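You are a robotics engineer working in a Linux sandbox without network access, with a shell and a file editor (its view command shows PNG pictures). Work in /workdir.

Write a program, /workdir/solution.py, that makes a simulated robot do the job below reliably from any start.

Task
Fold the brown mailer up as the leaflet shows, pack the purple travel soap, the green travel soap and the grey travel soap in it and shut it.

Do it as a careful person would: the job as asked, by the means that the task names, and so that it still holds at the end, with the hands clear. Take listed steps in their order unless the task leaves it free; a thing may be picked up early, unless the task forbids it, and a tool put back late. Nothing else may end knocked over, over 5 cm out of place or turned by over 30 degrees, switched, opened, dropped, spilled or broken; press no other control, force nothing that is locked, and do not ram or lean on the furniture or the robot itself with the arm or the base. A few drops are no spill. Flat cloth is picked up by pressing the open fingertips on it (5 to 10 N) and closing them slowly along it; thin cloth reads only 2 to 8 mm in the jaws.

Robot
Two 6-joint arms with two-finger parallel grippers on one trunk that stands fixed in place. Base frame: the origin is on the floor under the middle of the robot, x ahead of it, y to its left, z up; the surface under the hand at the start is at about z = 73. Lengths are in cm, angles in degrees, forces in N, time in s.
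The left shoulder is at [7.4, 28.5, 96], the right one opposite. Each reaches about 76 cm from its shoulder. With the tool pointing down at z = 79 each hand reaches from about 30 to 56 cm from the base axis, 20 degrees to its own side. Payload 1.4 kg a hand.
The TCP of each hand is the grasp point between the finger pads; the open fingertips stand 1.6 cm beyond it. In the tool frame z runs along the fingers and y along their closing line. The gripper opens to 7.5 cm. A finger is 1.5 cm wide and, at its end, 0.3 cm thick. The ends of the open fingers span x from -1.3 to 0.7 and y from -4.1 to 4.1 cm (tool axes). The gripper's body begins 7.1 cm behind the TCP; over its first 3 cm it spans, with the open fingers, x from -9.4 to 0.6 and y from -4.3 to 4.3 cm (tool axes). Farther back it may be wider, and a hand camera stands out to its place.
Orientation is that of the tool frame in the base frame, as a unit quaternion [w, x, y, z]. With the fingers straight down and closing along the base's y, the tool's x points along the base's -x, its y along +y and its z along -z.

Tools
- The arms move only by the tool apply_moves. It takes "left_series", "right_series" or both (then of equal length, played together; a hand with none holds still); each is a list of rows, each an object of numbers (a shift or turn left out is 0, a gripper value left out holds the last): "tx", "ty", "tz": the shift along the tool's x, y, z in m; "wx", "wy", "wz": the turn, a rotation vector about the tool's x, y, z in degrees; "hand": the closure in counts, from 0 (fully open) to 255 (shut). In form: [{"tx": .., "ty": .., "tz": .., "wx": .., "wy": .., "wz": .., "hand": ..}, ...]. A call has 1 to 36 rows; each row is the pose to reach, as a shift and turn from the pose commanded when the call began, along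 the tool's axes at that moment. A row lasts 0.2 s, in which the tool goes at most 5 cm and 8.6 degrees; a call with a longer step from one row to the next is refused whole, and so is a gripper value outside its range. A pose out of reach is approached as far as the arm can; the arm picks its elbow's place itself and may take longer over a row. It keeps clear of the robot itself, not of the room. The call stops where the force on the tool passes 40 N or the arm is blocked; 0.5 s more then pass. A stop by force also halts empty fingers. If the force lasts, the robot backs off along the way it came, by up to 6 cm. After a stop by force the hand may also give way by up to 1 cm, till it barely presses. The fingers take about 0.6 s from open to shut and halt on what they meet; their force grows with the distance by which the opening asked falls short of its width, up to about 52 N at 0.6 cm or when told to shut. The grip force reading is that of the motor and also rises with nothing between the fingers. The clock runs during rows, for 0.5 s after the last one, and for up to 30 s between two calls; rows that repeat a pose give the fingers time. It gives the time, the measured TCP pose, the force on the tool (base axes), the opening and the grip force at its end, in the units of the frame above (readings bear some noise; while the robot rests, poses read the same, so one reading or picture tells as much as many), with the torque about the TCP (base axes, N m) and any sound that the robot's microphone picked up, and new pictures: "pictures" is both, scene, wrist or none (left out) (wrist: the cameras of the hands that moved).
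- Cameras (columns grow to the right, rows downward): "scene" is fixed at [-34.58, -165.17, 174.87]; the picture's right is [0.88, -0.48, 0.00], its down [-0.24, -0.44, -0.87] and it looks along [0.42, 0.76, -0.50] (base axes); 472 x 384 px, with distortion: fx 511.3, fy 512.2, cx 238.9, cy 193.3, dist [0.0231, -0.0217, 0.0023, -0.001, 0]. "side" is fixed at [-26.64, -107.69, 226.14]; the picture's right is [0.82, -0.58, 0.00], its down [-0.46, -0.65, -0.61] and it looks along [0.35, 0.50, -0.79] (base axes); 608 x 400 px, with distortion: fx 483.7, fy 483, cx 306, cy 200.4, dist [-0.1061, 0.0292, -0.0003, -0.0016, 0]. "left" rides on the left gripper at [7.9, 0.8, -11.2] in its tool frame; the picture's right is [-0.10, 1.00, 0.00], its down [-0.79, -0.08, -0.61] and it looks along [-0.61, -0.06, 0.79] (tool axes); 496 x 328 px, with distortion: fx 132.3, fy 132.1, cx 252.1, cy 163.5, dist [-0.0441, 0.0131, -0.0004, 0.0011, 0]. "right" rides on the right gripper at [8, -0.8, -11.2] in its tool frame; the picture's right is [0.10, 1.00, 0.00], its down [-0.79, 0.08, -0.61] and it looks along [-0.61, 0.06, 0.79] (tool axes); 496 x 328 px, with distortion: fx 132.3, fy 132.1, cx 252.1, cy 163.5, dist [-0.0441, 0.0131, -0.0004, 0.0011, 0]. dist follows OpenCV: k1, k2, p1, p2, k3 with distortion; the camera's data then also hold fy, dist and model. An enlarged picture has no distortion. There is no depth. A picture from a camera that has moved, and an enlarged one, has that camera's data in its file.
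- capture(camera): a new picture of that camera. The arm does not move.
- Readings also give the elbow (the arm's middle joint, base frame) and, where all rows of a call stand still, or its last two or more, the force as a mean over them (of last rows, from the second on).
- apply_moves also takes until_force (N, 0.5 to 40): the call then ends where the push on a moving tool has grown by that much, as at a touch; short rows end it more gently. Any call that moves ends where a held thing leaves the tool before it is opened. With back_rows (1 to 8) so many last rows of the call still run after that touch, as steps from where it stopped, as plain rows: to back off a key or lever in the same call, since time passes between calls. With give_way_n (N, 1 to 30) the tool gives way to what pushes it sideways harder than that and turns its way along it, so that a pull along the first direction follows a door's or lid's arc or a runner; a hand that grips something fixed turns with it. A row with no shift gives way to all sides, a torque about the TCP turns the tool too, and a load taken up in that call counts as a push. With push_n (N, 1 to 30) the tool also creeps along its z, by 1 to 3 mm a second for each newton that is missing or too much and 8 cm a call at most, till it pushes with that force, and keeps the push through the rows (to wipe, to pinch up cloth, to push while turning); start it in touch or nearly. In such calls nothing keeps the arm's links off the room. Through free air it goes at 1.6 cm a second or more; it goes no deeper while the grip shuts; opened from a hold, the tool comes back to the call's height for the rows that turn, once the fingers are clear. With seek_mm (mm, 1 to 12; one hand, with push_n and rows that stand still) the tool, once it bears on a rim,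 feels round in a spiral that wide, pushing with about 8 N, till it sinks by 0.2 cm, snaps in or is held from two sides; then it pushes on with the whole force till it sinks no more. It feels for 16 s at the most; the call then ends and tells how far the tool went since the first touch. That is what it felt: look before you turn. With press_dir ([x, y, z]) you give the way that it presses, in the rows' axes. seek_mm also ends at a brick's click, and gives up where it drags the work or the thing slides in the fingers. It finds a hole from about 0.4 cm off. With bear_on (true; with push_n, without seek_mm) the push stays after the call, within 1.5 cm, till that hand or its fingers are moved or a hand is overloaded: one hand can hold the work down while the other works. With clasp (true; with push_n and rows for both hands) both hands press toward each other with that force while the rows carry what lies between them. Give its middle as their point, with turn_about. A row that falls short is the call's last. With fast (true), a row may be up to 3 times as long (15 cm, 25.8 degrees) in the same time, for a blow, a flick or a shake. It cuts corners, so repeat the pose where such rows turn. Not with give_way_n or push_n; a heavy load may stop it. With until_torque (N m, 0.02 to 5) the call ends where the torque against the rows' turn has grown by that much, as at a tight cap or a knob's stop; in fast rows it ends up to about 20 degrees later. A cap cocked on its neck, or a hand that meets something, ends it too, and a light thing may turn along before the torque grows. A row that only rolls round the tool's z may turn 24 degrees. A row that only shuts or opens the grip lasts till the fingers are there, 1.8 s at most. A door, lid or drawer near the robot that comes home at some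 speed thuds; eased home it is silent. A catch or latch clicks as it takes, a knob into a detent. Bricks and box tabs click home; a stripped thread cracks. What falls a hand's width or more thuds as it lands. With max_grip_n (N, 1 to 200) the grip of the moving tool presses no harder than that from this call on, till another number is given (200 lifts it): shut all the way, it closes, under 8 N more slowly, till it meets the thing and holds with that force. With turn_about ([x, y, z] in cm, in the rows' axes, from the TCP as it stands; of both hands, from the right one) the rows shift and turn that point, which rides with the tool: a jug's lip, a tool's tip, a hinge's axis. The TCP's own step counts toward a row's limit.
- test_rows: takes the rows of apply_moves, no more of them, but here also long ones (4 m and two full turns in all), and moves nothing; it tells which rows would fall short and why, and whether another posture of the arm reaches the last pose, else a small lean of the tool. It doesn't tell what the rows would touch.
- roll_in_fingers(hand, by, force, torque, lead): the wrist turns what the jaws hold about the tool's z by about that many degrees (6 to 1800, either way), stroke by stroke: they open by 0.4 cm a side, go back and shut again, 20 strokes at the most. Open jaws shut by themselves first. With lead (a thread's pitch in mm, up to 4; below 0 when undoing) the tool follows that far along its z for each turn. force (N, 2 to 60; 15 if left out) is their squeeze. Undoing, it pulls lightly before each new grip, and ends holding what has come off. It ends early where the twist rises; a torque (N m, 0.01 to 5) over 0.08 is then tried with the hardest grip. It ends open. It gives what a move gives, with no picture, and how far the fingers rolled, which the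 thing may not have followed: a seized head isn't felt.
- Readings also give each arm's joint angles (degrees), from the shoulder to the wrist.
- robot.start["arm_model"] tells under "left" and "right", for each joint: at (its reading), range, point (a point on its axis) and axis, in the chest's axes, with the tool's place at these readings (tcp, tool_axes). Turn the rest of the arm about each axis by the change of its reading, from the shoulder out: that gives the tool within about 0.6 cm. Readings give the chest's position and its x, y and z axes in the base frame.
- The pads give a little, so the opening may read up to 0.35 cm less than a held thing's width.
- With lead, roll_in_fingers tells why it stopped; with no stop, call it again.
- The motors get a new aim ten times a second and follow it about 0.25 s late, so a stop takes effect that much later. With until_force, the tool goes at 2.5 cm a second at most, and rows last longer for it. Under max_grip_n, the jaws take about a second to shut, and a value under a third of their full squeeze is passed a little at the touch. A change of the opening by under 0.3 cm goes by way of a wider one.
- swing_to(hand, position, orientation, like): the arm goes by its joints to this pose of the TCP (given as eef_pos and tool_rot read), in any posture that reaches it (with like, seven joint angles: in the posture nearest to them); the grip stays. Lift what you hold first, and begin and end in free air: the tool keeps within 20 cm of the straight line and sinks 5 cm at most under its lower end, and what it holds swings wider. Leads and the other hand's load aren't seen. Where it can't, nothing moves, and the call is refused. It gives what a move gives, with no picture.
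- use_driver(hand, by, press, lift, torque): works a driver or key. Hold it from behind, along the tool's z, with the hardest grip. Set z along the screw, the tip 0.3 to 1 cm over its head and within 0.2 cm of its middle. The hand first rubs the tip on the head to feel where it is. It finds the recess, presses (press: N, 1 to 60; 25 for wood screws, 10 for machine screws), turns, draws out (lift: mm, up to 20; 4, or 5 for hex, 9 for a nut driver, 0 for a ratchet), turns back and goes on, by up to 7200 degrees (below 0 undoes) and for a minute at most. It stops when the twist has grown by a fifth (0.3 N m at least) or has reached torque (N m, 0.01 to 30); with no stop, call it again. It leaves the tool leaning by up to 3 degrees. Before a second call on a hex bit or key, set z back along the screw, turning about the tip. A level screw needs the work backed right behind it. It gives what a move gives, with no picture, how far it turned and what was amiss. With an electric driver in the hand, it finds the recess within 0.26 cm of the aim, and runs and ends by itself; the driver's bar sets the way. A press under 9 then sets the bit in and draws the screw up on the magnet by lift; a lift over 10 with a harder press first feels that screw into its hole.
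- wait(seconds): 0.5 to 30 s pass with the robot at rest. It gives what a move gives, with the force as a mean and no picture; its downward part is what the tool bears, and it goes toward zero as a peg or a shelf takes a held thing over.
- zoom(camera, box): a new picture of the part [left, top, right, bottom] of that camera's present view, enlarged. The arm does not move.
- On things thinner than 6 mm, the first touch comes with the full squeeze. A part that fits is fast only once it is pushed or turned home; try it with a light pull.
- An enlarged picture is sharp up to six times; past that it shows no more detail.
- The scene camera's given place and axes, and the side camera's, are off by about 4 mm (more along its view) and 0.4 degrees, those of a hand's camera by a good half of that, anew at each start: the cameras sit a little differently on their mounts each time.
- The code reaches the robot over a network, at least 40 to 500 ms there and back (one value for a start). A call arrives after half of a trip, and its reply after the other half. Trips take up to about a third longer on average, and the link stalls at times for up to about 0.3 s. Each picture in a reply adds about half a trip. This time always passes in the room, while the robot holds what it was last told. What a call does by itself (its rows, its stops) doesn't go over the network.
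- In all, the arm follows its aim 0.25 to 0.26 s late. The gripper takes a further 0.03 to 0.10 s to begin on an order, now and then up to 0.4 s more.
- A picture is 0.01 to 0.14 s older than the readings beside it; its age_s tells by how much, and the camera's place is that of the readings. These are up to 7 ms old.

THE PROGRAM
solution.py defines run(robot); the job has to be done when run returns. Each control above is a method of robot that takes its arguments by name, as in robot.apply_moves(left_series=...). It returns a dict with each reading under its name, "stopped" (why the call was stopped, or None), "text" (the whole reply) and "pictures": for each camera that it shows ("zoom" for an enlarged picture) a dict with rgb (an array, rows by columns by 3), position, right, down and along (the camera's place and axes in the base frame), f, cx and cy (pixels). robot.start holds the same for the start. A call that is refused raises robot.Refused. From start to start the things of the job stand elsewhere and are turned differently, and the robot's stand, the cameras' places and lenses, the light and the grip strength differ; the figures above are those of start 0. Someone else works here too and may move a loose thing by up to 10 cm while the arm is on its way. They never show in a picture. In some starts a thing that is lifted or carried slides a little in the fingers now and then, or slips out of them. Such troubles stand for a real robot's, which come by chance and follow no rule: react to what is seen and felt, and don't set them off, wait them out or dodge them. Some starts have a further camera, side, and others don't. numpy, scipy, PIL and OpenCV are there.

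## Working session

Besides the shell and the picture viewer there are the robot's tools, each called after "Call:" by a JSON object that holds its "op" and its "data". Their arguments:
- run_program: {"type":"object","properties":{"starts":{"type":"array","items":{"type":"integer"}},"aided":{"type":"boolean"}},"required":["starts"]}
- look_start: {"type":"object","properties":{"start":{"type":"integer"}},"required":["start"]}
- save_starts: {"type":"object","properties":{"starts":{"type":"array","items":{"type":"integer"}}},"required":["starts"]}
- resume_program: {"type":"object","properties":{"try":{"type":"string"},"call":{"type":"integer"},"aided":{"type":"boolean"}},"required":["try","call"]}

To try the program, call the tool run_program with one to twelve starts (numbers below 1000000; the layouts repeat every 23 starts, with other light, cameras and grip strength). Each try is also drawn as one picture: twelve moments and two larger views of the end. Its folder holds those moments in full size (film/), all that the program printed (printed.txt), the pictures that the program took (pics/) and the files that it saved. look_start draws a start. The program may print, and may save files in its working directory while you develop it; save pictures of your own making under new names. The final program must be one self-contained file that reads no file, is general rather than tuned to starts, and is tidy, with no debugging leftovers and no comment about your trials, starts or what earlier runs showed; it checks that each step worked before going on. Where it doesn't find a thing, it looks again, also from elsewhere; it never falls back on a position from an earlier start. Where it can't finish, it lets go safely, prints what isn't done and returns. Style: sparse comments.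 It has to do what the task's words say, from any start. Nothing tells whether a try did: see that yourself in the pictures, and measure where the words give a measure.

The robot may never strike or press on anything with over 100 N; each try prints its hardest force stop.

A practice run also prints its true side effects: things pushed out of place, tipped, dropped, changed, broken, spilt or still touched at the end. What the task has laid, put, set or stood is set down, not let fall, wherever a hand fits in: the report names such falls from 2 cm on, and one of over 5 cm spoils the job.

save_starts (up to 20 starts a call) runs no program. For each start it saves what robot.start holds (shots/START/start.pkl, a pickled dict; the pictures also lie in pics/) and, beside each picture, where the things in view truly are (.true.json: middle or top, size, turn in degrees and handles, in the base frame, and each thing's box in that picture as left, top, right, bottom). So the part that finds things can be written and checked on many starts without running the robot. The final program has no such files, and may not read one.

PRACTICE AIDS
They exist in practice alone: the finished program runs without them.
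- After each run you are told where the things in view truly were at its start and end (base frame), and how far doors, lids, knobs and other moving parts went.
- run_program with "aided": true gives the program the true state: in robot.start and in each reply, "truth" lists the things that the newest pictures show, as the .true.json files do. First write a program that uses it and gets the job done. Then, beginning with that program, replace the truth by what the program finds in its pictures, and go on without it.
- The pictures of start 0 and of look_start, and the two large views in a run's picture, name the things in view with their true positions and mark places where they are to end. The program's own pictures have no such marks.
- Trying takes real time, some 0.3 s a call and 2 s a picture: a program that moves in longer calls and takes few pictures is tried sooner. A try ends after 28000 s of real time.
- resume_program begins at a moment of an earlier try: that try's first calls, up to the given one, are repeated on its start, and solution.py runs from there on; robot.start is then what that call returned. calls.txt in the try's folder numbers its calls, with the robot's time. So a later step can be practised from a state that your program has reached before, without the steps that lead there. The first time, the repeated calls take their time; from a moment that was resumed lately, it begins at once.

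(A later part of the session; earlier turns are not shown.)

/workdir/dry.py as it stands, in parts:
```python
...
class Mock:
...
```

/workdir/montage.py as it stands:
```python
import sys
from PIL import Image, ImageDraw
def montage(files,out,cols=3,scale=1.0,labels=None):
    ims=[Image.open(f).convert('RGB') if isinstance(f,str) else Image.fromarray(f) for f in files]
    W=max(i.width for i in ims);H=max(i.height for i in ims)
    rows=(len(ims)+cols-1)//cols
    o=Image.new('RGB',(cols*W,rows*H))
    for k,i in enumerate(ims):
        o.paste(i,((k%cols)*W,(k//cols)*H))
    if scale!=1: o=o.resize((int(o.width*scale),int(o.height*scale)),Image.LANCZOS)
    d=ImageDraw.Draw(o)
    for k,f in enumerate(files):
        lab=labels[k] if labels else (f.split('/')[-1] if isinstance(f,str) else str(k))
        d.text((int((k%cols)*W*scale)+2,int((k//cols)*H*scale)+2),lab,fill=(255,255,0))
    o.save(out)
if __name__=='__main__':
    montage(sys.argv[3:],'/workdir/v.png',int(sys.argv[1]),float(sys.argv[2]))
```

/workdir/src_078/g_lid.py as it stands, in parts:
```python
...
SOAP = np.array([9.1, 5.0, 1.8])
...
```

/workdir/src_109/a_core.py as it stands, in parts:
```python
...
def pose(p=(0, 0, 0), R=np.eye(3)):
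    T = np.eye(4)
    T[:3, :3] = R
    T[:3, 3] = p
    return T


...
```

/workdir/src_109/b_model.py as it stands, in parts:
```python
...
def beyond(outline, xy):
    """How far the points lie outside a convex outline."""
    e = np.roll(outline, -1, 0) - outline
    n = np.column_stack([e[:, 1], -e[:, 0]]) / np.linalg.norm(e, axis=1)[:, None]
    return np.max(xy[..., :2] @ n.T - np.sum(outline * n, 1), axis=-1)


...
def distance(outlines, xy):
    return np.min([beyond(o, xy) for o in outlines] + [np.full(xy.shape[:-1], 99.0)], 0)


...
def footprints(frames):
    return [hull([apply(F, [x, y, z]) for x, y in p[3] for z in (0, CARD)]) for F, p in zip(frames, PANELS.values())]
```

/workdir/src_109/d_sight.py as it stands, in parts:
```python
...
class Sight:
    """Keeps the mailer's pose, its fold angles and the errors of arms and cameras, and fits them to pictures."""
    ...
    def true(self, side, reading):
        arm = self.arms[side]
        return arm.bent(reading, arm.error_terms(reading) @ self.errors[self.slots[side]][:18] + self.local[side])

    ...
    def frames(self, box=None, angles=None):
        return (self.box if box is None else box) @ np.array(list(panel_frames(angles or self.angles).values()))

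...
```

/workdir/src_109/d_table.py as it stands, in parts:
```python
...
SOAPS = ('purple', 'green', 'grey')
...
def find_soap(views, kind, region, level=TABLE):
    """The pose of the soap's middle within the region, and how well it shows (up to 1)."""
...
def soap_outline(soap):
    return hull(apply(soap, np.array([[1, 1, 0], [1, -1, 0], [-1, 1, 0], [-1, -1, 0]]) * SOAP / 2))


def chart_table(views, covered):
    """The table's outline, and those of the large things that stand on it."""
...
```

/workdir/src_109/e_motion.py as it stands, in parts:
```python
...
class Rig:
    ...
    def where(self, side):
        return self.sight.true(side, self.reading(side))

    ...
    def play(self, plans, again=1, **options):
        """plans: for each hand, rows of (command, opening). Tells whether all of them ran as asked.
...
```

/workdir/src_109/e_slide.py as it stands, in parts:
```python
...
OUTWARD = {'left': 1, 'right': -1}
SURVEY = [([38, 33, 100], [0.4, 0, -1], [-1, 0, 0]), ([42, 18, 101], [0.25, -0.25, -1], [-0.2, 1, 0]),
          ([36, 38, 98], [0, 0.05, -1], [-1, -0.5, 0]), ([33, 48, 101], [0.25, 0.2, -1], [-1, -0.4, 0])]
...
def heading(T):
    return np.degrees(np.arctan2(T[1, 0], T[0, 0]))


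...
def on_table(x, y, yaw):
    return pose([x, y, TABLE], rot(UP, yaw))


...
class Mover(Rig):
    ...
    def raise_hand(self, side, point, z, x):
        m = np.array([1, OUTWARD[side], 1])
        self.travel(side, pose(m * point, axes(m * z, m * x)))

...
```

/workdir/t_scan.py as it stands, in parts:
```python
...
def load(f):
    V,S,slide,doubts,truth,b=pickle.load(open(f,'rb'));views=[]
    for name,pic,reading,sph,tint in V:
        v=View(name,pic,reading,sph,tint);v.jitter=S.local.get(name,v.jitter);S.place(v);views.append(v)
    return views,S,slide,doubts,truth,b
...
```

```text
truly, parts that move: brown mailer tuck flap turns from 90 (shut) to 0 (open) degrees: -0 at the start, -4.8 to 126 on the way, 88.1 at the end; brown mailer lid turns from 90 (shut) to 0 (open) degrees: -0 at the start, -16.6 to 91.6 on the way, 91.6 at the end; brown mailer right inner wall turns from 90 (shut) to 0 (open) degrees: 0 at the start, -0.5 to 111.5 on the way, 86.4 at the end; brown mailer right back ear turns from 90 (shut) to 0 (open) degrees: 0 at the start, -6.5 to 150.5 on the way, 89.5 at the end; brown mailer right wall top turns from 90 (shut) to 0 (open) degrees: 0 at the start, -0.6 to 99.2 on the way, 93 at the end; brown mailer right lid wing turns from 90 (shut) to 0 (open) degrees: 0 at the start, -0.4 to 168.6 on the way, 89.7 at the end; brown mailer left lid wing turns from 90 (shut) to 0 (open) degrees: 0 at the start, 0 to 172 on the way, 89.2 at the end; brown mailer right outer wall turns from 90 (shut) to 0 (open) degrees: -0 at the start, -0.2 to 90.3 on the way, 89.6 at the end

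start 143: the program ran to its end; ended at 987 s after 510 calls; force stops 0; side effects: none; picture: runs/112_start143/film.png
truly, at the start (base frame, cm): brown mailer middle [42.7, -13.4, 73.1], turned -103.0 degrees; travel soap middle [48.0, 31.2, 73.9], turned 173.0 degrees; brown mailer inside top [43.1, -13.5, 73.3], turned -103.0 degrees; travel soap middle [33.2, 17.8, 73.9], turned 83.0 degrees; travel soap middle [48.5, -58.7, 73.9], turned 58.0 degrees; brown mailer right front ear middle [31.1, -23.3, 73.1], turned to -0.0 degrees (shut 90.0, open 0.0); brown mailer right outer wall middle [39.4, -27.0, 73.1], turned to -0.0 degrees (shut 90.0, open 0.0); brown mailer right wall top middle [38.5, -30.9, 73.1], turned to 0.0 degrees (shut 90.0, open 0.0); brown mailer front wall middle [33.9, -11.3, 73.1], turned to -0.0 degrees (shut 90.0, open 0.0); brown mailer right inner wall middle [37.6, -34.7, 73.1], turned to 0.0 degrees (shut 90.0, open 0.0); brown mailer left front ear middle [36.9, 0.8, 73.1], turned to -0.0 degrees (shut 90.0, open 0.0); brown mailer right back ear middle [48.5, -27.5, 73.1], turned to 0.0 degrees (shut 90.0, open 0.0); brown mailer back wall middle [51.5, -15.5, 73.1], turned to -0.0 degrees (shut 90.0, open 0.0); brown mailer left outer wall middle [46.0, 0.2, 73.1], turned to -0.0 degrees (shut 90.0, open 0.0); brown mailer left wall top middle [46.9, 4.1, 73.1], turned to 0.0 degrees (shut 90.0, open 0.0); brown mailer left inner wall middle [47.8, 7.9, 73.1], turned to 0.0 degrees (shut 90.0, open 0.0)
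truly, at the end (base frame, cm): brown mailer middle [39.7, 1.1, 73.1], turned -92.0 degrees; travel soap middle [39.7, 0.7, 74.2], turned 88.0 degrees; brown mailer inside top [40.1, 1.1, 73.3], turned -92.0 degrees; travel soap middle [39.9, 1.4, 76.0], turned -92.0 degrees; travel soap middle [40.2, 1.1, 77.8], turned -92.0 degrees; brown mailer left wall top middle [40.0, 11.1, 80.4], turned to 90.7 degrees (shut 90.0, open 0.0); brown mailer right wall top middle [39.3, -8.9, 80.4], turned to 92.2 degrees (shut 90.0, open 0.0); brown mailer left front ear middle [36.9, 11.2, 76.7], turned to 89.5 degrees (shut 90.0, open 0.0); brown mailer left outer wall middle [40.0, 11.5, 76.8], turned to 89.6 degrees (shut 90.0, open 0.0); brown mailer right front ear middle [36.2, -8.8, 76.7], turned to 89.5 degrees (shut 90.0, open 0.0); brown mailer left lid wing middle [40.2, 10.3, 77.5], turned to 89.2 degrees (shut 90.0, open 0.0); brown mailer left inner wall middle [40.0, 10.8, 76.8], turned to 88.7 degrees (shut 90.0, open 0.0); brown mailer right outer wall middle [39.3, -9.2, 76.8], turned to 89.6 degrees (shut 90.0, open 0.0); brown mailer right inner wall middle [39.3, -8.5, 76.8], turned to 87.2 degrees (shut 90.0, open 0.0); brown mailer right lid wing middle [39.5, -8.0, 77.5], turned to 92.2 degrees (shut 90.0, open 0.0); brown mailer left back ear middle [43.0, 11.0, 76.6], turned to 89.5 degrees (shut 90.0, open 0.0)
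truly, parts that move: brown mailer right front ear turns from 90 (shut) to 0 (open) degrees: -0 at the start, -13.3 to 150.4 on the way, 89.5 at the end; brown mailer right outer wall turns from 90 (shut) to 0 (open) degrees: -0 at the start, -0 to 90.3 on the way, 89.6 at the end; brown mailer right wall top turns from 90 (shut) to 0 (open) degrees: 0 at the start, -0.1 to 99.5 on the way, 92.2 at the end; brown mailer front wall turns from 90 (shut) to 0 (open) degrees: -0 at the start, -0 to 141.6 on the way, 88.5 at the end; brown mailer right inner wall turns from 90 (shut) to 0 (open) degrees: 0 at the start, -0.1 to 102.7 on the way, 87.2 at the end; brown mailer left front ear turns from 90 (shut) to 0 (open) degrees: -0 at the start, -13.3 to 159.6 on the way, 89.5 at the end; brown mailer right back ear turns from 90 (shut) to 0 (open) degrees: 0 at the start, -9.6 to 130.4 on the way, 89.5 at the end; brown mailer back wall turns from 90 (shut) to 0 (open) degrees: -0 at the start, -0.5 to 139.8 on the way, 91 at the end
```

```bash
cd /workdir && sed -n '/next pack_soaps/,/next fold_wings/p' runs/112_start127/log.txt | cut -c1-200; for d in runs/112_start*; do echo -n "$(basename $d) "; grep -h "TROUBLE\|force\b.*stopp\|stopp.*force\|blocked" $d/log.txt | cut -c1-220; echo; done | grep -v '^$'; sed -n '/def pack(/,/^    def [a-z_]*(self/p' src/g_lid.py
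```

```text
== next pack_soaps 367 t 621.3
  soap 370 purple off 0.3 [35.2 46.4] -77 true ([35.6, 46.6, 73.9], -76.0)
  soap 384 green off 0.3 [55.9 35.9] 72 true ([56.3, 36.0, 73.9], -108.0)
  soap 398 grey off 0.3 [ 30.6 -47.5] 31 true ([31.1, -47.2, 73.9], 30.0)
  look 410 [41.1 -0.9] -89 true ([41.4, -0.7], -89.0) 0.90 front 88/? back 89/?
# 414 pack_soaps ([41.4, -0.7], -89.0, 0) {}
== next fold_wings 414 t 723.4
112_start122 
112_start123 
112_start124 
112_start125 
112_start127 
112_start128    ! 319 apply_moves stopped in row 1 (left hand): the force on the tool passed its limit at 40 N (the readings are from after the stop); the commanded pose is now the measured one
112_start129 
112_start130 
112_start131 
112_start132 
112_start133 TROUBLE lay_out 59 Trouble('the mailer does not look as it should') ['lay_out', 'drag_into_place', 'drag_blank', 'look2', 'look', 'look']
112_start143 
    def pack(self, kind):
        """Carries a soap low over the table, lifts it over the side wall and sets it on the others."""
        side = self.soap_side(kind)
        if not self.pick(kind):
            return
        grasp, under = self.where(side), [F[2, 3] + SOAP[2] for F in self.packed if abs(F[0, 3]) < 7]
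        place = pose([0, 0.3, max(under, default=CARD + SOAP[2] / 2)])
        try:
            goal = self.soap_grasp(side, self.sight.box @ place)
            if goal is None:
                raise Trouble('the mailer is out of reach')
            above = pose((10.7 - place[2, 3]) * UP) @ goal
            self.move(side, [self.aim(side, pose(3 * UP) @ grasp)], speed=2)
            beside = pose([0, 20 * OUTWARD[side], -6.8]) @ above
            if self.holds_soap(side) and self.room_check(side, SOAP[1])(beside).min() > 0.8:
                self.travel(side, beside)
            if self.holds_soap(side):
                self.travel(side, above)
                self.settle(side, above, 0.25)
            self.set_down(side, goal)
        except Trouble:
            self.soaps[kind] = self.carrying
            if self.holds_soap(side):
                self.put_back(side, kind, grasp)
                raise
            self.find_fallen(side, kind)
            return
        self.packed.append(place)
        self.move(side, [self.aim(side, above)], speed=2.5)

    def put_back(self, side, kind, grasp):
```

```bash
cd /workdir/runs/112_start127 && ls pics | grep png | sed -n '/^40[5-9]\|^41[0-9]\|^4[2-3]/p' | tr '\n' ' '; ls film; ls snaps; grep -l "travel soap" pics/*.json | tail -3; python3 - <<'E'
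import json,glob
for f in sorted(glob.glob('pics/*.true.json'))[-14:]:
    print(f,[t['centre'] for t in json.load(open(f))['things'] if t['name']=='travel soap'])
E
python3 /workdir/montage.py 3 0.8 $(ls pics/41[1-5]_zoom.png | head -3) $(ls snaps/*.png | tail -3)
```

```text
410_zoom.png 411_zoom.png 412_zoom.png 413_zoom.png 416_zoom.png 431_zoom.png 00_0s.png
01_34s.png
02_61s.png
03_103s.png
04_147s.png
05_214s.png
06_276s.png
07_384s.png
08_530s.png
09_697s.png
10_775s.png
11_897s.png
0010.png
0070.png
0104.png
0138.png
0181.png
0215.png
0244.png
0261.png
0287.png
0367.png
0414.png
0460.png
0485.png
0508.png
0509.png
```

View /workdir/v.png

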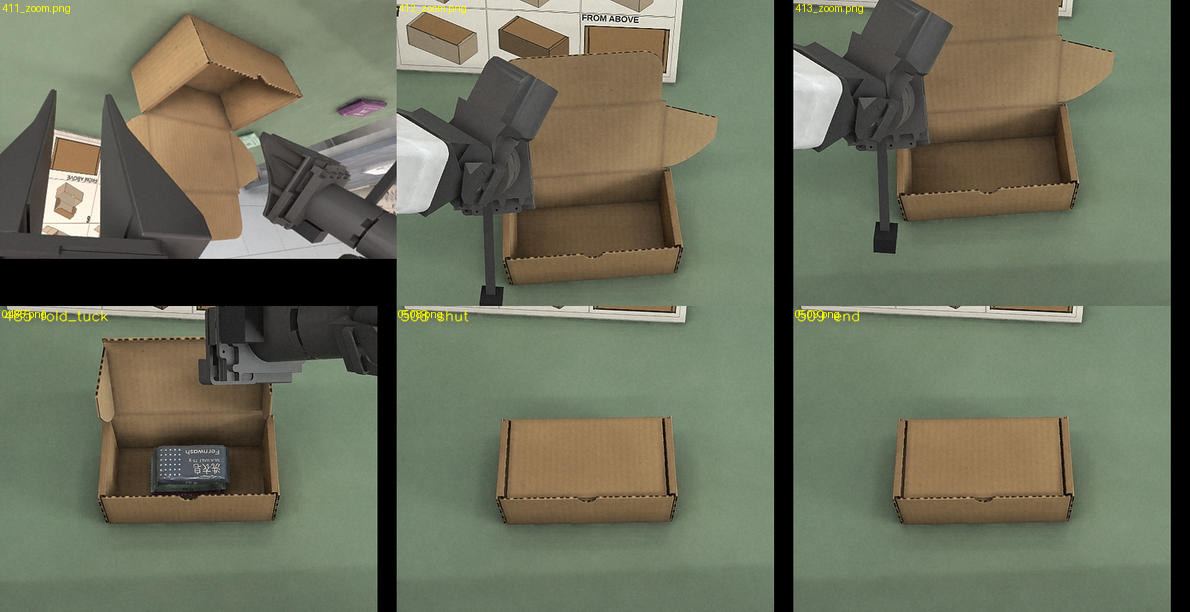

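```bash
cd /workdir && cat > t_dist.py <<'E'
import sys,os,pickle
os.environ['DRY']='1'
from dry import *
from x_lab import *
from data import *
D=pickle.load(open('/tmp/sets.pkl','rb'))
out={}
for N in range(23):
    S,V,th=D.get(('v',N),D['s',N])
    table,stands=chart_table(V,footprints(S.frames()))
    soaps={k:find_soap(V,k,table)[0] for k in SOAPS}
    out[N]=(S.box,table,stands,soaps)
    F=footprints(S.frames());P=np.vstack(F)
    print(N,S.box[:2,3].round(),round(heading(S.box)),'tab',table.min(0)[:2].round(),table.max(0)[:2].round(),'st',[(s.min(0)[:2].round().tolist(),s.max(0)[:2].round().tolist()) for s in stands],'minx',P[:,0].min().round(),'gap',[round(float(distance(F,soap_outline(s)).min()),1) for s in soaps.values()],[s[:2,3].round().astype(int).tolist() for s in soaps.values()])
pickle.dump(out,open('/workdir/layouts.pkl','wb'))
E
python3 t_dist.py; cat dry.py | head -50
```

```text
0 [ 37. -14.] -120 tab [ 18. -80.] [94. 60.] st [([66.0, -31.0], [91.0, 26.0])] minx 20.0 gap [12.3, 5.2, 9.9] [[27, 23], [53, 18], [31, -51]]
1 [45. -7.] -124 tab [ 23. -81.] [98. 60.] st [([65.0, -20.0], [95.0, 53.0])] minx 26.0 gap [4.8, 17.6, 14.5] [[38, 18], [37, 33], [32, -52]]
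2 [45. -4.] -68 tab [ 32. -66.] [108.  74.] st [([84.0, -24.0], [105.0, 34.0])] minx 28.0 gap [9.9, 11.9, 7.5] [[43, 38], [63, 32], [45, -39]]
3 [47. -7.] -113 tab [ 27. -75.] [103.  65.] st [([78.0, -34.0], [100.0, 33.0])] minx 31.0 gap [10.7, 19.6, 0.9] [[41, 27], [62, 41], [47, -33]]
4 [42. 16.] -100 tab [ 27. -63.] [103.  80.] st [([77.0, -21.0], [100.0, 40.0])] minx 28.0 gap [-0.3, 5.3, 16.6] [[38, 45], [58, 43], [48, -30]]
5 [ 43. -14.] -104 tab [ 27. -82.] [104.  60.] st [([81.0, -24.0], [101.0, 46.0])] minx 28.0 gap [16.2, 8.0, 12.4] [[49, 32], [34, 17], [49, -59]]
6 [31. -7.] -60 tab [ 18. -75.] [93. 66.] st [([69.0, -26.0], [90.0, 40.0])] minx 15.0 gap [9.6, 4.9, 5.8] [[32, 31], [57, 24], [32, -39]]
7 [36. 13.] -116 tab [ 17. -67.] [93. 74.] st [([66.0, -12.0], [90.0, 53.0])] minx 19.0 gap [5.1, 10.0, 9.3] [[38, 44], [60, 45], [41, -21]]
8 [39. 23.] 150 tab [ 22. -61.] [99. 80.] st [([77.0, -1.0], [96.0, 65.0])] minx 15.0 gap [10.6, 16.2, 13.5] [[34, 55], [61, 49], [53, -21]]
9 [41. -8.] -79 tab [ 25. -78.] [104.  65.] st [([72.0, -38.0], [99.0, 33.0])] minx 27.0 gap [12.5, 12.1, 4.0] [[39, 35], [70, 24], [38, -40]]
10 [42.  2.] -68 tab [ 23. -65.] [98. 75.] st [([69.0, -15.0], [95.0, 56.0])] minx 26.0 gap [14.7, 4.2, 5.0] [[35, 48], [59, 31], [63, -20]]
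11 [37. -5.] -99 tab [ 17. -70.] [93. 69.] st [([65.0, -33.0], [90.0, 20.0])] minx 23.0 gap [11.9, 1.5, 2.7] [[27, 36], [50, 23], [40, -34]]
12 [31. -3.] -85 tab [ 16. -77.] [93. 65.] st [([67.0, -15.0], [90.0, 27.0])] minx 17.0 gap [1.9, 16.7, 8.6] [[35, 29], [56, 36], [31, -42]]
13 [43. -9.] -125 tab [ 22. -75.] [98. 65.] st [([71.0, -20.0], [95.0, 35.0])] minx 24.0 gap [23.4, 8.3, 1.0] [[33, 44], [56, 28], [31, -38]]
14 [47. -3.] -85 tab [ 32. -76.] [109.  65.] st [([83.0, -36.0], [106.0, 22.0])] minx 34.0 gap [1.0, 9.4, 12.7] [[43, 26], [55, 38], [50, -46]]
15 [46. 15.] -125 tab [ 26. -60.] [103.  79.] st [([75.0, -17.0], [100.0, 43.0])] minx 27.0 gap [4.2, 1.9, 7.6] [[34, 35], [52, 44], [57, -23]]
16 [28. -4.] -77 tab [ 18. -75.] [94. 64.] st [([68.0, -31.0], [90.0, 40.0])] minx 13.0 gap [3.5, 12.8, 14.1] [[41, 24], [51, 34], [34, -49]]
17 [48.  0.] -143 tab [ 23. -68.] [98. 74.] st [([74.0, -10.0], [95.0, 50.0])] minx 24.0 gap [9.3, 24.9, 11.5] [[33, 23], [55, 53], [31, -35]]
18 [51.  2.] 107 tab [ 30. -66.] [109.  75.] st [([86.0, -9.0], [106.0, 46.0])] minx 20.0 gap [9.4, 11.8, 9.6] [[46, 42], [61, 40], [54, -38]]
19 [ 51. -10.] 60 tab [ 32. -80.] [108.  59.] st [([87.0, -37.0], [105.0, 21.0])] minx 21.0 gap [13.0, 15.8, 16.1] [[43, 33], [70, 32], [44, -60]]
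20 [37.  9.] -112 tab [ 22. -59.] [98. 80.] st [([75.0, -21.0], [95.0, 37.0])] minx 21.0 gap [6.4, 15.1, 7.6] [[33, 42], [54, 50], [40, -29]]
21 [ 51. -18.] 60 tab [ 21. -80.] [98. 59.] st [([72.0, -32.0], [95.0, 41.0])] minx 21.0 gap [10.0, 13.2, 3.1] [[30, 16], [43, 22], [32, -42]]
22 [35. -8.] -154 tab [ 15. -70.] [93. 69.] st [([72.0, -25.0], [90.0, 40.0])] minx 10.0 gap [13.8, 21.1, 2.9] [[32, 23], [55, 36], [29, -41]]
"""Dry run of solution.py on an ideal kinematic robot without pictures."""
import sys,os,pickle,json,runpy,time
sys.path.insert(0,'/workdir/src')
from c_shape import *
GHOST=[]
_pressing=Arm.pressing
def ghost(s,T,p,f,m=MOST_GIVE):
    GHOST.append((T,_pressing(s,T,p,f,m)));return T
class Mock:
    class Refused(Exception): pass
    def __init__(s,n):
        s.start=pickle.load(open(f'/workdir/shots/{n}/start.pkl','rb'))
        s.start['truth']=json.load(open(f'/workdir/shots/{n}/pics/000_scene.true.json'))['things']
        s.T={k:read_pose(s.start,k) for k in SIDES};s.w={k:7.5 for k in SIDES};s.t=0;s.A={k:Arm(s.start,k) for k in SIDES}
    def reply(s):
        r=dict(stopped=None,text='',t=round(s.t,1),pictures={})
        for k in SIDES:
            x,y,z,w=Rot.from_matrix(s.T[k][:3,:3]).as_quat()
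            r.update({k+'_eef_pos':s.T[k][:3,3].copy(),k+'_tool_rot':[w,x,y,z],k+'_gripper_width':s.w[k],k+'_ft_force':[0,0,0],k+'_grip_force':0,k+'_joint angles':[0]*7})
        return r
    def apply_moves(s,**kw):
        txt='';n=max(len(kw.get(k+'_series') or []) for k in SIDES);near=99;body={k:99 for k in SIDES}
        for i in range(n-1,-1,-2):
            S=[]
            for k in SIDES:
                r=(kw.get(k+'_series') or [None]*n)[i]
                T=s.T[k] if r is None else s.T[k]@pose(100*np.array([r['tx'],r['ty'],r['tz']]),Rot.from_rotvec([r['wx'],r['wy'],r['wz']],degrees=True).as_matrix())
                for A,B in GHOST[::-1][:60]:
                    if max(gap(A,T))<0.01: T=B;break
                S.append(arm_spheres(s.A[k],T,s.w[k])[0])
                if r is not None: body[k]=min(body[k],block_distance(S[-1][:-3],np.array([-10,-40,80.5]),np.array([15.5,40,86.5])).min())
            near=min(near,mutual_distance(*S))
        if near<3: txt+='NEAR %.1f '%near
        for k in SIDES:
            if body[k]<3.2: txt+='BODY %s %.1f '%(k[0],body[k])
        for k in SIDES:
            rows=kw.get(k+'_series')
            if not rows: continue
            assert len(rows)<=36;T0=last=s.T[k];low=99
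            for r in rows:
                T=T0@pose(100*np.array([r['tx'],r['ty'],r['tz']]),Rot.from_rotvec([r['wx'],r['wy'],r['wz']],degrees=True).as_matrix())
                d,a=gap(last,T);assert d<=5 and a<=8.6,(d,a);last=T
                q,m,_=s.A[k].solve(T)
                if m<low: low,ql=m,q
            if low<3: txt+='MARGIN %s %.1f'%(k[0],low)
            s.T[k]=T;s.w[k]=round(7.5*(1-r['hand']/255),2);n=len(rows)
        s.t+=.5+.2*n;r=s.reply();r['text']=txt;return r
    def swing_to(s,**k): return s.reply()
    def wait(s,seconds): s.t+=seconds;return s.reply()
    def capture(s,camera): return dict(stopped=None,text='',pictures={camera:s.start['pictures'][camera]})
```

```bash
cd /workdir && cat > dry3.py <<'E'
"""Kinematic dry run on made-up layouts."""
import sys
seeds=[int(a) for a in sys.argv[2:]];until=sys.argv[1];sys.argv=sys.argv[:2]
src=open('/workdir/dry2.py').read().replace("D=pickle.load(open('/tmp/sets.pkl','rb'))","").replace("from data import *","")
exec(src)
LAY=pickle.load(open('/workdir/layouts.pkl','rb'))
def make(seed):
    g=np.random.default_rng(seed)
    while True:
        N=int(g.integers(23));box,table,stands,soaps=LAY[N];d=np.array([g.uniform(-2,2),g.uniform(-3,3)])
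        sh=lambda o:o+np.pad(d,(0,o.shape[1]-2))
        table,stands=sh(table),[sh(s) for s in stands]
        M=int(g.integers(23));near=table[:,0].min();mid=(table[:,1].min()+table[:,1].max())/2
        b2,t2=LAY[M][0],LAY[M][1]
        x=b2[0,3]-t2[:,0].min()+near+g.normal(0,2.5);y=b2[1,3]-(t2[:,1].min()+t2[:,1].max())/2+mid+g.normal(0,4)
        yaw=heading(b2)+g.normal(0,15) if g.random()<0.65 else g.uniform(-180,180)
        if not 27<x<54: continue
        B=on_table(x,y,yaw);S=Sight({});S.box=B;F=footprints(S.frames());P=np.vstack(F)
        if P[:,0].min()<near-12 or beyond(table,B[:3,3])>-11 or min(distance([s],P).min() for s in stands)<0: continue
        so={}
        for k,side in zip(SOAPS,(1,1,-1) if g.random()<0.8 else g.choice([-1,1],3)):
            for _ in range(200):
                T=pose([g.uniform(26,70),side*g.uniform(15,60),TABLE+SOAP[2]/2],rot(UP,g.uniform(-180,180)));o=soap_outline(T)
                pts=np.vstack([o,(o+np.roll(o,1,0))/2,T[None,:2,3]])
                if np.hypot(T[0,3]-7.4,abs(T[1,3])-28.5)>63.5 or T[0,3]>near+46: continue
                dF=distance(F,pts).min()
                if 0.5<dF<25 and beyond(table,np.pad(pts,((0,0),(0,1)))).max()<-2 and min(distance([s],pts).min() for s in stands)>2 and all(distance([soap_outline(u)],pts).min()>3 for u in so.values()): so[k]=T;break
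        if len(so)==3: return N,B,table,stands,so
def survey(j):
    for st in SURVEY[:2]:
        for side in sorted(SIDES,key=lambda s:-OUTWARD[s]*j.where(s)[1,3]): j.raise_hand(side,*st)
    j.sight.box,j.table,j.stands,j.soaps=B,table,stands,dict(so)
Job.survey=survey;LOUD['stop']=False
for seed in seeds:
    N,B,table,stands,so=make(seed)
    open('log.txt','w');t=time.time();m=Mock(N)
    try: play(m,until=until)
    finally:
        L=[l.strip() for l in open('log.txt')]
        bad=[l[:230] for l in L if l.startswith(('TROUBLE','GIVEN'))]
        print(seed,'N',N,B[:2,3].round().tolist(),round(heading(B)),[s[:2,3].round().astype(int).tolist() for s in so.values()],'t',round(m.t),'cpu',round(time.time()-t),'FAIL' if any('GIVEN' in l for l in bad) else 'ok',*sorted(set(re.sub(r' \d+ ',' ',l) for l in bad)),flush=True)
        if os.environ.get('V'): print(*[l[:150] for l in L if l.startswith(('*','TROUBLE'))],sep='\n')
E
export OMP_NUM_THREADS=1 OPENBLAS_NUM_THREADS=1; (python3 dry3.py end $(seq 0 17) > /tmp/a.txt 2>&1 &); timeout 560 python3 dry3.py end $(seq 18 35) > /tmp/b.txt 2>&1; sleep 10; cat /tmp/a.txt /tmp/b.txt | cut -c1-420
```

```text
0 N 19 [47.0, -12.0] 38 [[58, 23], [54, 43], [55, -46]] t 656 cpu 23 ok
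1 N 10 [41.0, 2.0] -107 [[39, 35], [59, 28], [50, -27]] t 657 cpu 23 ok
2 N 20 [45.0, 14.0] -136 [[54, 59], [40, 57], [57, -20]] t 638 cpu 26 ok
3 N 18 [49.0, 8.0] -154 [[49, 34], [58, 58], [55, -46]] t 637 cpu 24 ok
4 N 13 [39.0, 9.0] -92 [[67, 23], [32, -37], [36, 38]] t 665 cpu 25 ok
5 N 15 [49.0, 12.0] 99 [[65, 53], [48, 45], [50, -27]] t 653 cpu 22 ok
6 N 10 [37.0, 11.0] -75 [[45, 43], [38, 55], [29, -26]] t 652 cpu 21 ok
7 N 11 [40.0, -2.0] 93 [[33, 43], [48, 53], [59, -19]] t 639 cpu 24 ok
8 N 16 [38.0, -6.0] -130 [[31, 37], [37, 23], [62, -34]] t 655 cpu 23 ok
9 N 9 [41.0, -3.0] 130 [[40, -47], [66, -47], [67, 19]] t 643 cpu 21 ok
10 N 17 [52.0, -4.0] 73 [[62, -30], [59, -52], [32, 49]] t 647 cpu 25 ok
11 N 12 [34.0, -13.0] -81 [[35, 40], [47, 27], [57, -30]] t 650 cpu 24 ok
12 N 14 [52.0, -4.0] -113 [[50, 20], [44, 35], [56, -58]] t 660 cpu 24 ok
13 N 20 [43.0, 18.0] 41 [[31, 52], [50, 48], [61, -22]] t 653 cpu 23 ok
14 N 2 [49.0, 2.0] -35 [[65, 40], [59, 57], [59, -22]] t 673 cpu 23 ok
15 N 21 [40.0, -5.0] -117 [[63, 40], [36, 39], [41, -56]] t 629 cpu 22 ok
18 N 20 [36.0, 16.0] -84 [[58, 56], [56, 43], [50, -32]] t 648 cpu 21 ok
19 N 7 [29.0, 11.0] -95 [[53, 34], [54, 56], [50, -20]] t 637 cpu 22 ok
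20 N 20 [36.0, 8.0] -74 [[53, 36], [34, 49], [39, 35]] t 57 cpu 4 FAIL GIVEN UP Trouble('the soaps could not be put out of the way') TROUBLE lay_out Trouble('the soaps could not be put out of the way') ['lay_out', 'drag_into_place', 'clear_table']
21 N 21 [37.0, -15.0] -105 [[34, -58], [43, 24], [66, 16]] t 655 cpu 28 ok
22 N 7 [35.0, 9.0] 74 [[61, 34], [42, 56], [55, -34]] t 647 cpu 26 ok
23 N 0 [33.0, -5.0] -107 [[58, 36], [39, 33], [56, -43]] t 634 cpu 22 ok
24 N 8 [40.0, 19.0] -107 [[62, 47], [28, 47], [65, -30]] t 633 cpu 21 ok
25 N 11 [29.0, -4.0] -97 [[32, 39], [61, 28], [51, -38]] t 653 cpu 23 ok
26 N 15 [46.0, 8.0] 7 [[41, 56], [66, 48], [68, -22]] t 658 cpu 26 ok
27 N 20 [35.0, 16.0] 147 [[42, 49], [61, 35], [65, -16]] t 646 cpu 21 ok
28 N 15 [45.0, 13.0] 60 [[36, -42], [68, 19], [49, 57]] t 56 cpu 6 FAIL GIVEN UP Trouble('the soaps could not be put out of the way') TROUBLE lay_out Trouble('the soaps could not be put out of the way') ['lay_out', 'drag_into_place', 'clear_table']
29 N 21 [42.0, -7.0] -120 [[54, 23], [38, 49], [53, -43]] t 643 cpu 21 ok
30 N 2 [48.0, -2.0] -62 [[44, 42], [59, 38], [68, -35]] t 660 cpu 27 ok
31 N 17 [45.0, 14.0] -104 [[55, 60], [32, 46], [53, -25]] t 650 cpu 24 ok
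32 N 20 [44.0, 5.0] 168 [[63, 36], [50, 42], [44, -40]] t 637 cpu 21 ok
33 N 20 [41.0, 3.0] -70 [[35, 38], [39, 57], [35, -26]] t 650 cpu 21 ok
34 N 1 [45.0, -14.0] 137 [[66, -45], [58, 15], [39, 33]] t 650 cpu 25 ok
35 N 2 [52.0, 22.0] -137 [[62, -22], [38, 53], [50, 51]] t 634 cpu 21 ok
```

```bash
cd /workdir && ls && wc -l src/*.py && cat build.py && cat src/h_job.py
```

```text
006_start11.cal
006_start9.cal
b.txt
brief.sh
build.py
cal.py
cal2.py
cal3.py
data.py
design.py
digest.sh
dry.py
dry2.py
dry2b.py
dry3.py
ed.py
final.py
fitk.py
fz.py
g1.py
g10.py
g2.py
g3.py
g4.py
g5.py
g6.py
g7.py
g8.py
g9.py
good_109.py
lay.py
layouts.pkl
lint.py
logs.sh
montage.py
opt.py
pics
runs
shots
show.sh
solution.py
src
src_078
src_092
src_102
src_103
src_108
src_109
start0
t_cmd.py
t_cover.py
t_dist.py
t_ear.py
t_ik.py
t_near.py
t_over.py
t_ph1.py
t_pry.py
t_ridge.py
t_route.py
t_scan.py
t_seq.py
t_sight.py
t_sq.py
t_tk.py
tab.py
tab2.py
tools.py
v.png
v2.png
v3.png
   167 src/a_core.py
    75 src/b_model.py
    53 src/c_shape.py
    63 src/c_vis0.py
   307 src/d_sight.py
    69 src/d_table.py
   273 src/e_motion.py
   249 src/e_slide.py
   324 src/f_fold.py
   226 src/g_lid.py
   289 src/h_job.py
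    49 src/x_dev.py
   106 src/x_lab.py
    38 src/x_pry.py
  2288 total
import re,ast,sys
parts=['a_core','b_model','c_shape','d_sight','d_table','e_motion','e_slide','f_fold','g_lid','h_job']
doc='''"""Folds the mailer, packs the three soaps in it and shuts it.

Lengths are in cm, angles in degrees, forces in N. The mailer is tracked by fitting the edges of a folding
model to the pictures; the same fit learns how far the soft arms and the cameras are from their readings.
"""
'''
out=doc
for i,p in enumerate(parts):
    s=open('src/%s.py'%p).read()
    s=re.sub(r'^from [a-h]_\w+ import \*\n+','',s)
    s=re.sub(r'\n    def (mark|note)\(self, \*a\):\n        pass\n','',s)
    s=re.sub(r'^ *self\.(mark|note|closeup)\(.*\n','',s,flags=re.M)
    s=re.sub(r'        def state\(tag\):\n\n','',s)
    s=re.sub(r'^ *state\(.*\n','',s,flags=re.M)
    out+=('\n\n' if i else '')+s.strip('\n')+'\n'
ast.parse(out)
open(sys.argv[1] if len(sys.argv)>1 else 'final.py','w').write(out)
print(out.count('\n'),'lines')
from g_lid import *

WALLS = {'back': 5, 'lid': 5, 'front': 5}
OUTERS = {**WALLS, 'outerR': 5, 'outerL': 5}


class Job(Closer):
    """The steps of the leaflet. Each checks its result, and can be begun anew with both hands free."""

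    def measure(self, *folds):
        self.look(1.5, {**WALLS, **dict.fromkeys(folds, 10)})

    def insist(self, step, name, least, also=(), wish=0):
        """Repeats a fold till the pictures show that it stands at that angle at least; for the wish, only once."""
        for attempt in range(4):
            if self.sight.angles[name] > max(least, wish * (attempt < 2)):
                return
            if attempt == 3:
                raise Trouble('the fold "%s" springs back too far' % name)
            step(attempt)
            self.measure(name, *also)

    def put_aside(self, kind, keep_off):
        """One move of a soap toward a place off these outlines; without any, toward an easy grasp."""
        side = self.soap_side(kind)
        for place, slides in self.soap_places(kind, keep_off):
            if not keep_off and self.soap_grasp(side, pose(place, self.soaps[kind][:3, :3]), 4) is None:
                continue
            if slides:
                self.slide_soap(kind, place)
                return True
            if self.soap_grasp(side, self.soaps[kind]) is not None:
                break
        return False

    def clear_table(self, goal):
        lanes = [hull([[x, y] for x in (31, goal[0, 3] + 9) for y in (-40, 40)]), disc(goal[:3, 3], 27), disc(np.array([41, 0]), 28)]
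        for _ in range(12):
            keep_off = self.sweep(goal) + lanes
            in_way = [kind for kind, soap in self.soaps.items()
                      if distance(keep_off, np.vstack([soap_outline(soap), soap[:2, 3]])).min() < 0.8]
            if not in_way:
                return
            if not any(self.put_aside(kind, keep_off) for kind in sorted(in_way, key=lambda k: -abs(self.soaps[k][1, 3]))):
                break
        raise Trouble('the soaps could not be put out of the way')

    def drag_into_place(self):
        goal = self.work_place()
        for strokes in range(12):
            self.clear_table(goal)
            if max(np.divide(gap(self.sight.box, goal), [2, 5])) < max(1, strokes / 4) and self.flat_room(self.sight.box) > 1:
                return
            self.drag_blank(self.next_stroke(self.sight.box, goal))
        raise Trouble('the blank could not be laid out')

    def lay_out(self):
        self.drag_into_place()
        self.check_soaps()
        self.clear_table(self.work_place())

    def start_front(self):
        if self.sight.angles['front'] < 12 and max(np.divide(gap(self.sight.box, self.work_place()), [3.5, 8])) > 1:
            self.drag_into_place()
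        self.insist(lambda attempt: self.lift_front((10, 8, 11)[attempt]), 'front', 25)

    def raise_back(self):
        def fold(_):
            self.start_front()
            self.under_lid()
            self.sight.angles['front'] -= 5
            azimuth = 75 - heading(self.sight.box)
            attitudes = {angle: (azimuth, dip, 90) for angle, dip in ((45, 17), (95, 20), (120, 35), (148, 50))}
            self.bend('right', self.wall_stage(1, 1, 1, attitudes), np.linspace(44, 148, 10), 12)
            self.unhold()
            self.lead(1, [[3, 18, 9]], (azimuth, 25, 90))
            self.sight.angles.update(back=79, lid=-12)
            self.park('left')
        self.insist(fold, 'back', 64)

    def raise_front(self):
        def finish(attempt):
            self.bend_front(3.7, (150, 62, -32), 146 + 3 * attempt, 12)
            self.park('left')
        self.insist(lambda _: self.bend_front(0, (180, 60, 0), 105, 1), 'front', 45)
        self.insist(finish, 'front', 78, ['ear_fL', 'ear_fR'])

    def take(self, k, dip=65, force=6, x=41, *spot):
        """Grips the front wall, unless this hand has it already, and brings the box in front of the robot."""
        if not self.gripped:
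            self.grip_front(k, dip, *spot)
            self.shift_box(on_table(x, -k, -90), force)
            self.look(1.5, WALLS)

    def fold_ears(self, k):
        def fold(wall):
            self.take(-k)
            self.fold_ear(k, wall)
        for wall, name in ((-1, 'ear_f'), (1, 'ear_b')):
            self.insist(lambda _: fold(wall), name + LETTER[k], 58)

    def ears_left(self):
        self.fold_ears(-1)
        self.hand_over()

    def ears_right(self):
        self.fold_ears(1)

    def hand_over(self):
        if self.gripped:
            side = self.gripped[0]
            self.let_go()
            self.park(side)
            self.look(1.0, WALLS)

    def fold_outer(self, k, dip):
        def fold(_):
            self.take(-k, dip)
            self.under_side(k)
            self.raise_side(k)
            self.leave_side(k)
        self.insist(fold, 'outer' + LETTER[k], 25)

    def outer_right(self):
        self.fold_outer(1, 65)
        self.hand_over()

    def outer_left(self):
        self.fold_outer(-1, 78)
        if self.gripped:
            self.let_go()
        self.look(1.0, OUTERS)

    def lock_left(self):
        """The ears prop the double wall up unless their walls stand upright. So the right hand sets the back wall upright,
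        the left hand pinches it fast in the double wall, and the right hand goes on to hold the front wall."""
        for attempt in range(3):
            self.pinch_back_ear(1)
            if attempt:
                brace = self.brace
                self.bear_on_side(-1, 0, 1.8)
                self.brace = brace
            self.right_back_wall()
            if not attempt:
                self.look(1.0, OUTERS)
                self.roll_side(-1)
            for _ in range(3):
                self.look(1.0, WALLS)
                if self.sight.angles['back'] > 87:
                    break
                self.right_back_wall()
            self.clamp_side(-1)
            self.jaws('right', 3)
            self.move('right', [pose(8 * UP) @ self.command['right']])
            self.look(1.0, {**WALLS, 'outerR': 5})
            if self.sight.angles['back'] < 86 and not attempt:
                continue
            self.grip_front(1, 72, 6)
            if not self.seat_side(-1) and attempt == 2:
                self.free_side(-1)
                raise Trouble('the left wall did not lock')
            self.let_go()
            self.look(1.0, {**WALLS, 'outerR': 5})
            if -1 in self.locked:
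                return

    def lock_right(self):
        self.roll_side(1)
        for _ in range(2):
            self.clamp_side(1)
            if self.seat_side(1):
                break
        self.sight.angles['front'] = 89
        self.free_side(1)

    def lock_sides(self):
        if not self.locked:
            self.lock_left()
            self.lock_right()
            self.free_side(-1)
        elif 1 not in self.locked:
            self.grip_front(-1, 72, 6.5)
            self.shift_box(self.sight.box, 6)
            self.lock_right()
        self.park('right')
        self.hand_over()
        self.measure('outerR', 'outerL')
        if len(self.locked) < 2 or min(self.sight.angles['outerR'], self.sight.angles['outerL']) < 80:
            raise Trouble('a side wall did not lock')

    def pack_soaps(self):
        for _ in range(16):
            if not self.soaps:
                self.park_both()
                self.look(1.0, WALLS)
                return
            kind = min(self.soaps, key=lambda k: (self.soap_side(k), self.soaps[k][0, 3]))
            side = self.soap_side(kind)
            if abs(self.where(other(side))[1, 3]) < 25:
                self.park(other(side))
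            if self.soap_grasp(side, self.soaps[kind]) is None:
                self.put_aside(kind, [])
            else:
                self.pack(kind)
        raise Trouble('the soaps could not be packed')

    def fold_wings(self):
        def fold(k, attempt):
            self.take(-k, 65, 5, 40 + k)
            self.fold_wing(k, 171, (0.5 * (k > 0), 1, 5)[attempt])
            self.park(SIDE_OF[k])
            self.let_go()
            self.park(SIDE_OF[-k])
        for k in (1, -1):
            self.insist(lambda attempt: fold(k, attempt), 'wing' + LETTER[k], 78, wish=84.5)

    def fold_tuck(self):
        def fold(attempt):
            self.take(-1, 45, 6, 41, 5.2, 5)
            self.crease_tuck(1, 98 + 6 * attempt)
            self.let_go()
            self.park('left')
        self.insist(fold, 'tuck', 35, wish=46)

    def shut(self):
        def lead_down(_):
            if self.sight.angles['lid'] > 20:
                raise Trouble('the lid is half shut')
            if self.squeeze_tuck(1):
                self.lower_lid(1)
            self.park('right')
            self.wait(5)
        self.insist(lead_down, 'lid', 76, ['tuck'])

    def free_hands(self):
        holders = [SIDE_OF[k] for k in self.locked] + list(self.gripped or ())[:1]
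        self.gripped = None
        for side in sorted(SIDES, key=holders.count):
            try:
                self.withdraw(side)
            except Trouble:
                pass
        self.park_both()

    def recover(self, folds):
        self.free_hands()
        if self.table is not None:
            self.measure(*folds)

    STEPS = {
        'survey': (), 'lay_out': (), 'start_front': ('front',), 'raise_back': ('front', 'back'),
        'raise_front': ('front', 'ear_fL', 'ear_fR'), 'ears_left': ('front', 'ear_fL', 'ear_bL'), 'ears_right': ('ear_fR', 'ear_bR'),
        'outer_right': ('outerR',), 'outer_left': ('outerL',), 'lock_sides': ('back', 'outerR', 'outerL'),
        'pack_soaps': (), 'fold_wings': ('wingR', 'wingL'), 'fold_tuck': ('tuck',), 'shut': ('lid', 'tuck'),
    }

    def perform(self, name):
        for attempt in range(4):
            try:
                if attempt:
                    self.recover(self.STEPS[name])
                return getattr(self, name)()
            except Exception as trouble:
                self.report(name, trouble)
                if attempt == 3:
                    raise

    def report(self, name, trouble):
        print('%s: %s' % (name.replace('_', ' '), trouble))

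    def give_up(self):
        try:
            self.free_hands()
        except Exception as trouble:
            self.report('letting go', trouble)


def run(robot):
    job = Job(robot)
    todo = list(job.STEPS)
    try:
        while todo:
            job.perform(todo[0])
            del todo[0]
    except Exception:
        job.give_up()
        print('Not done:', ', '.join(todo).replace('_', ' '))
    else:
        print('The mailer is folded, packed and shut.')
```

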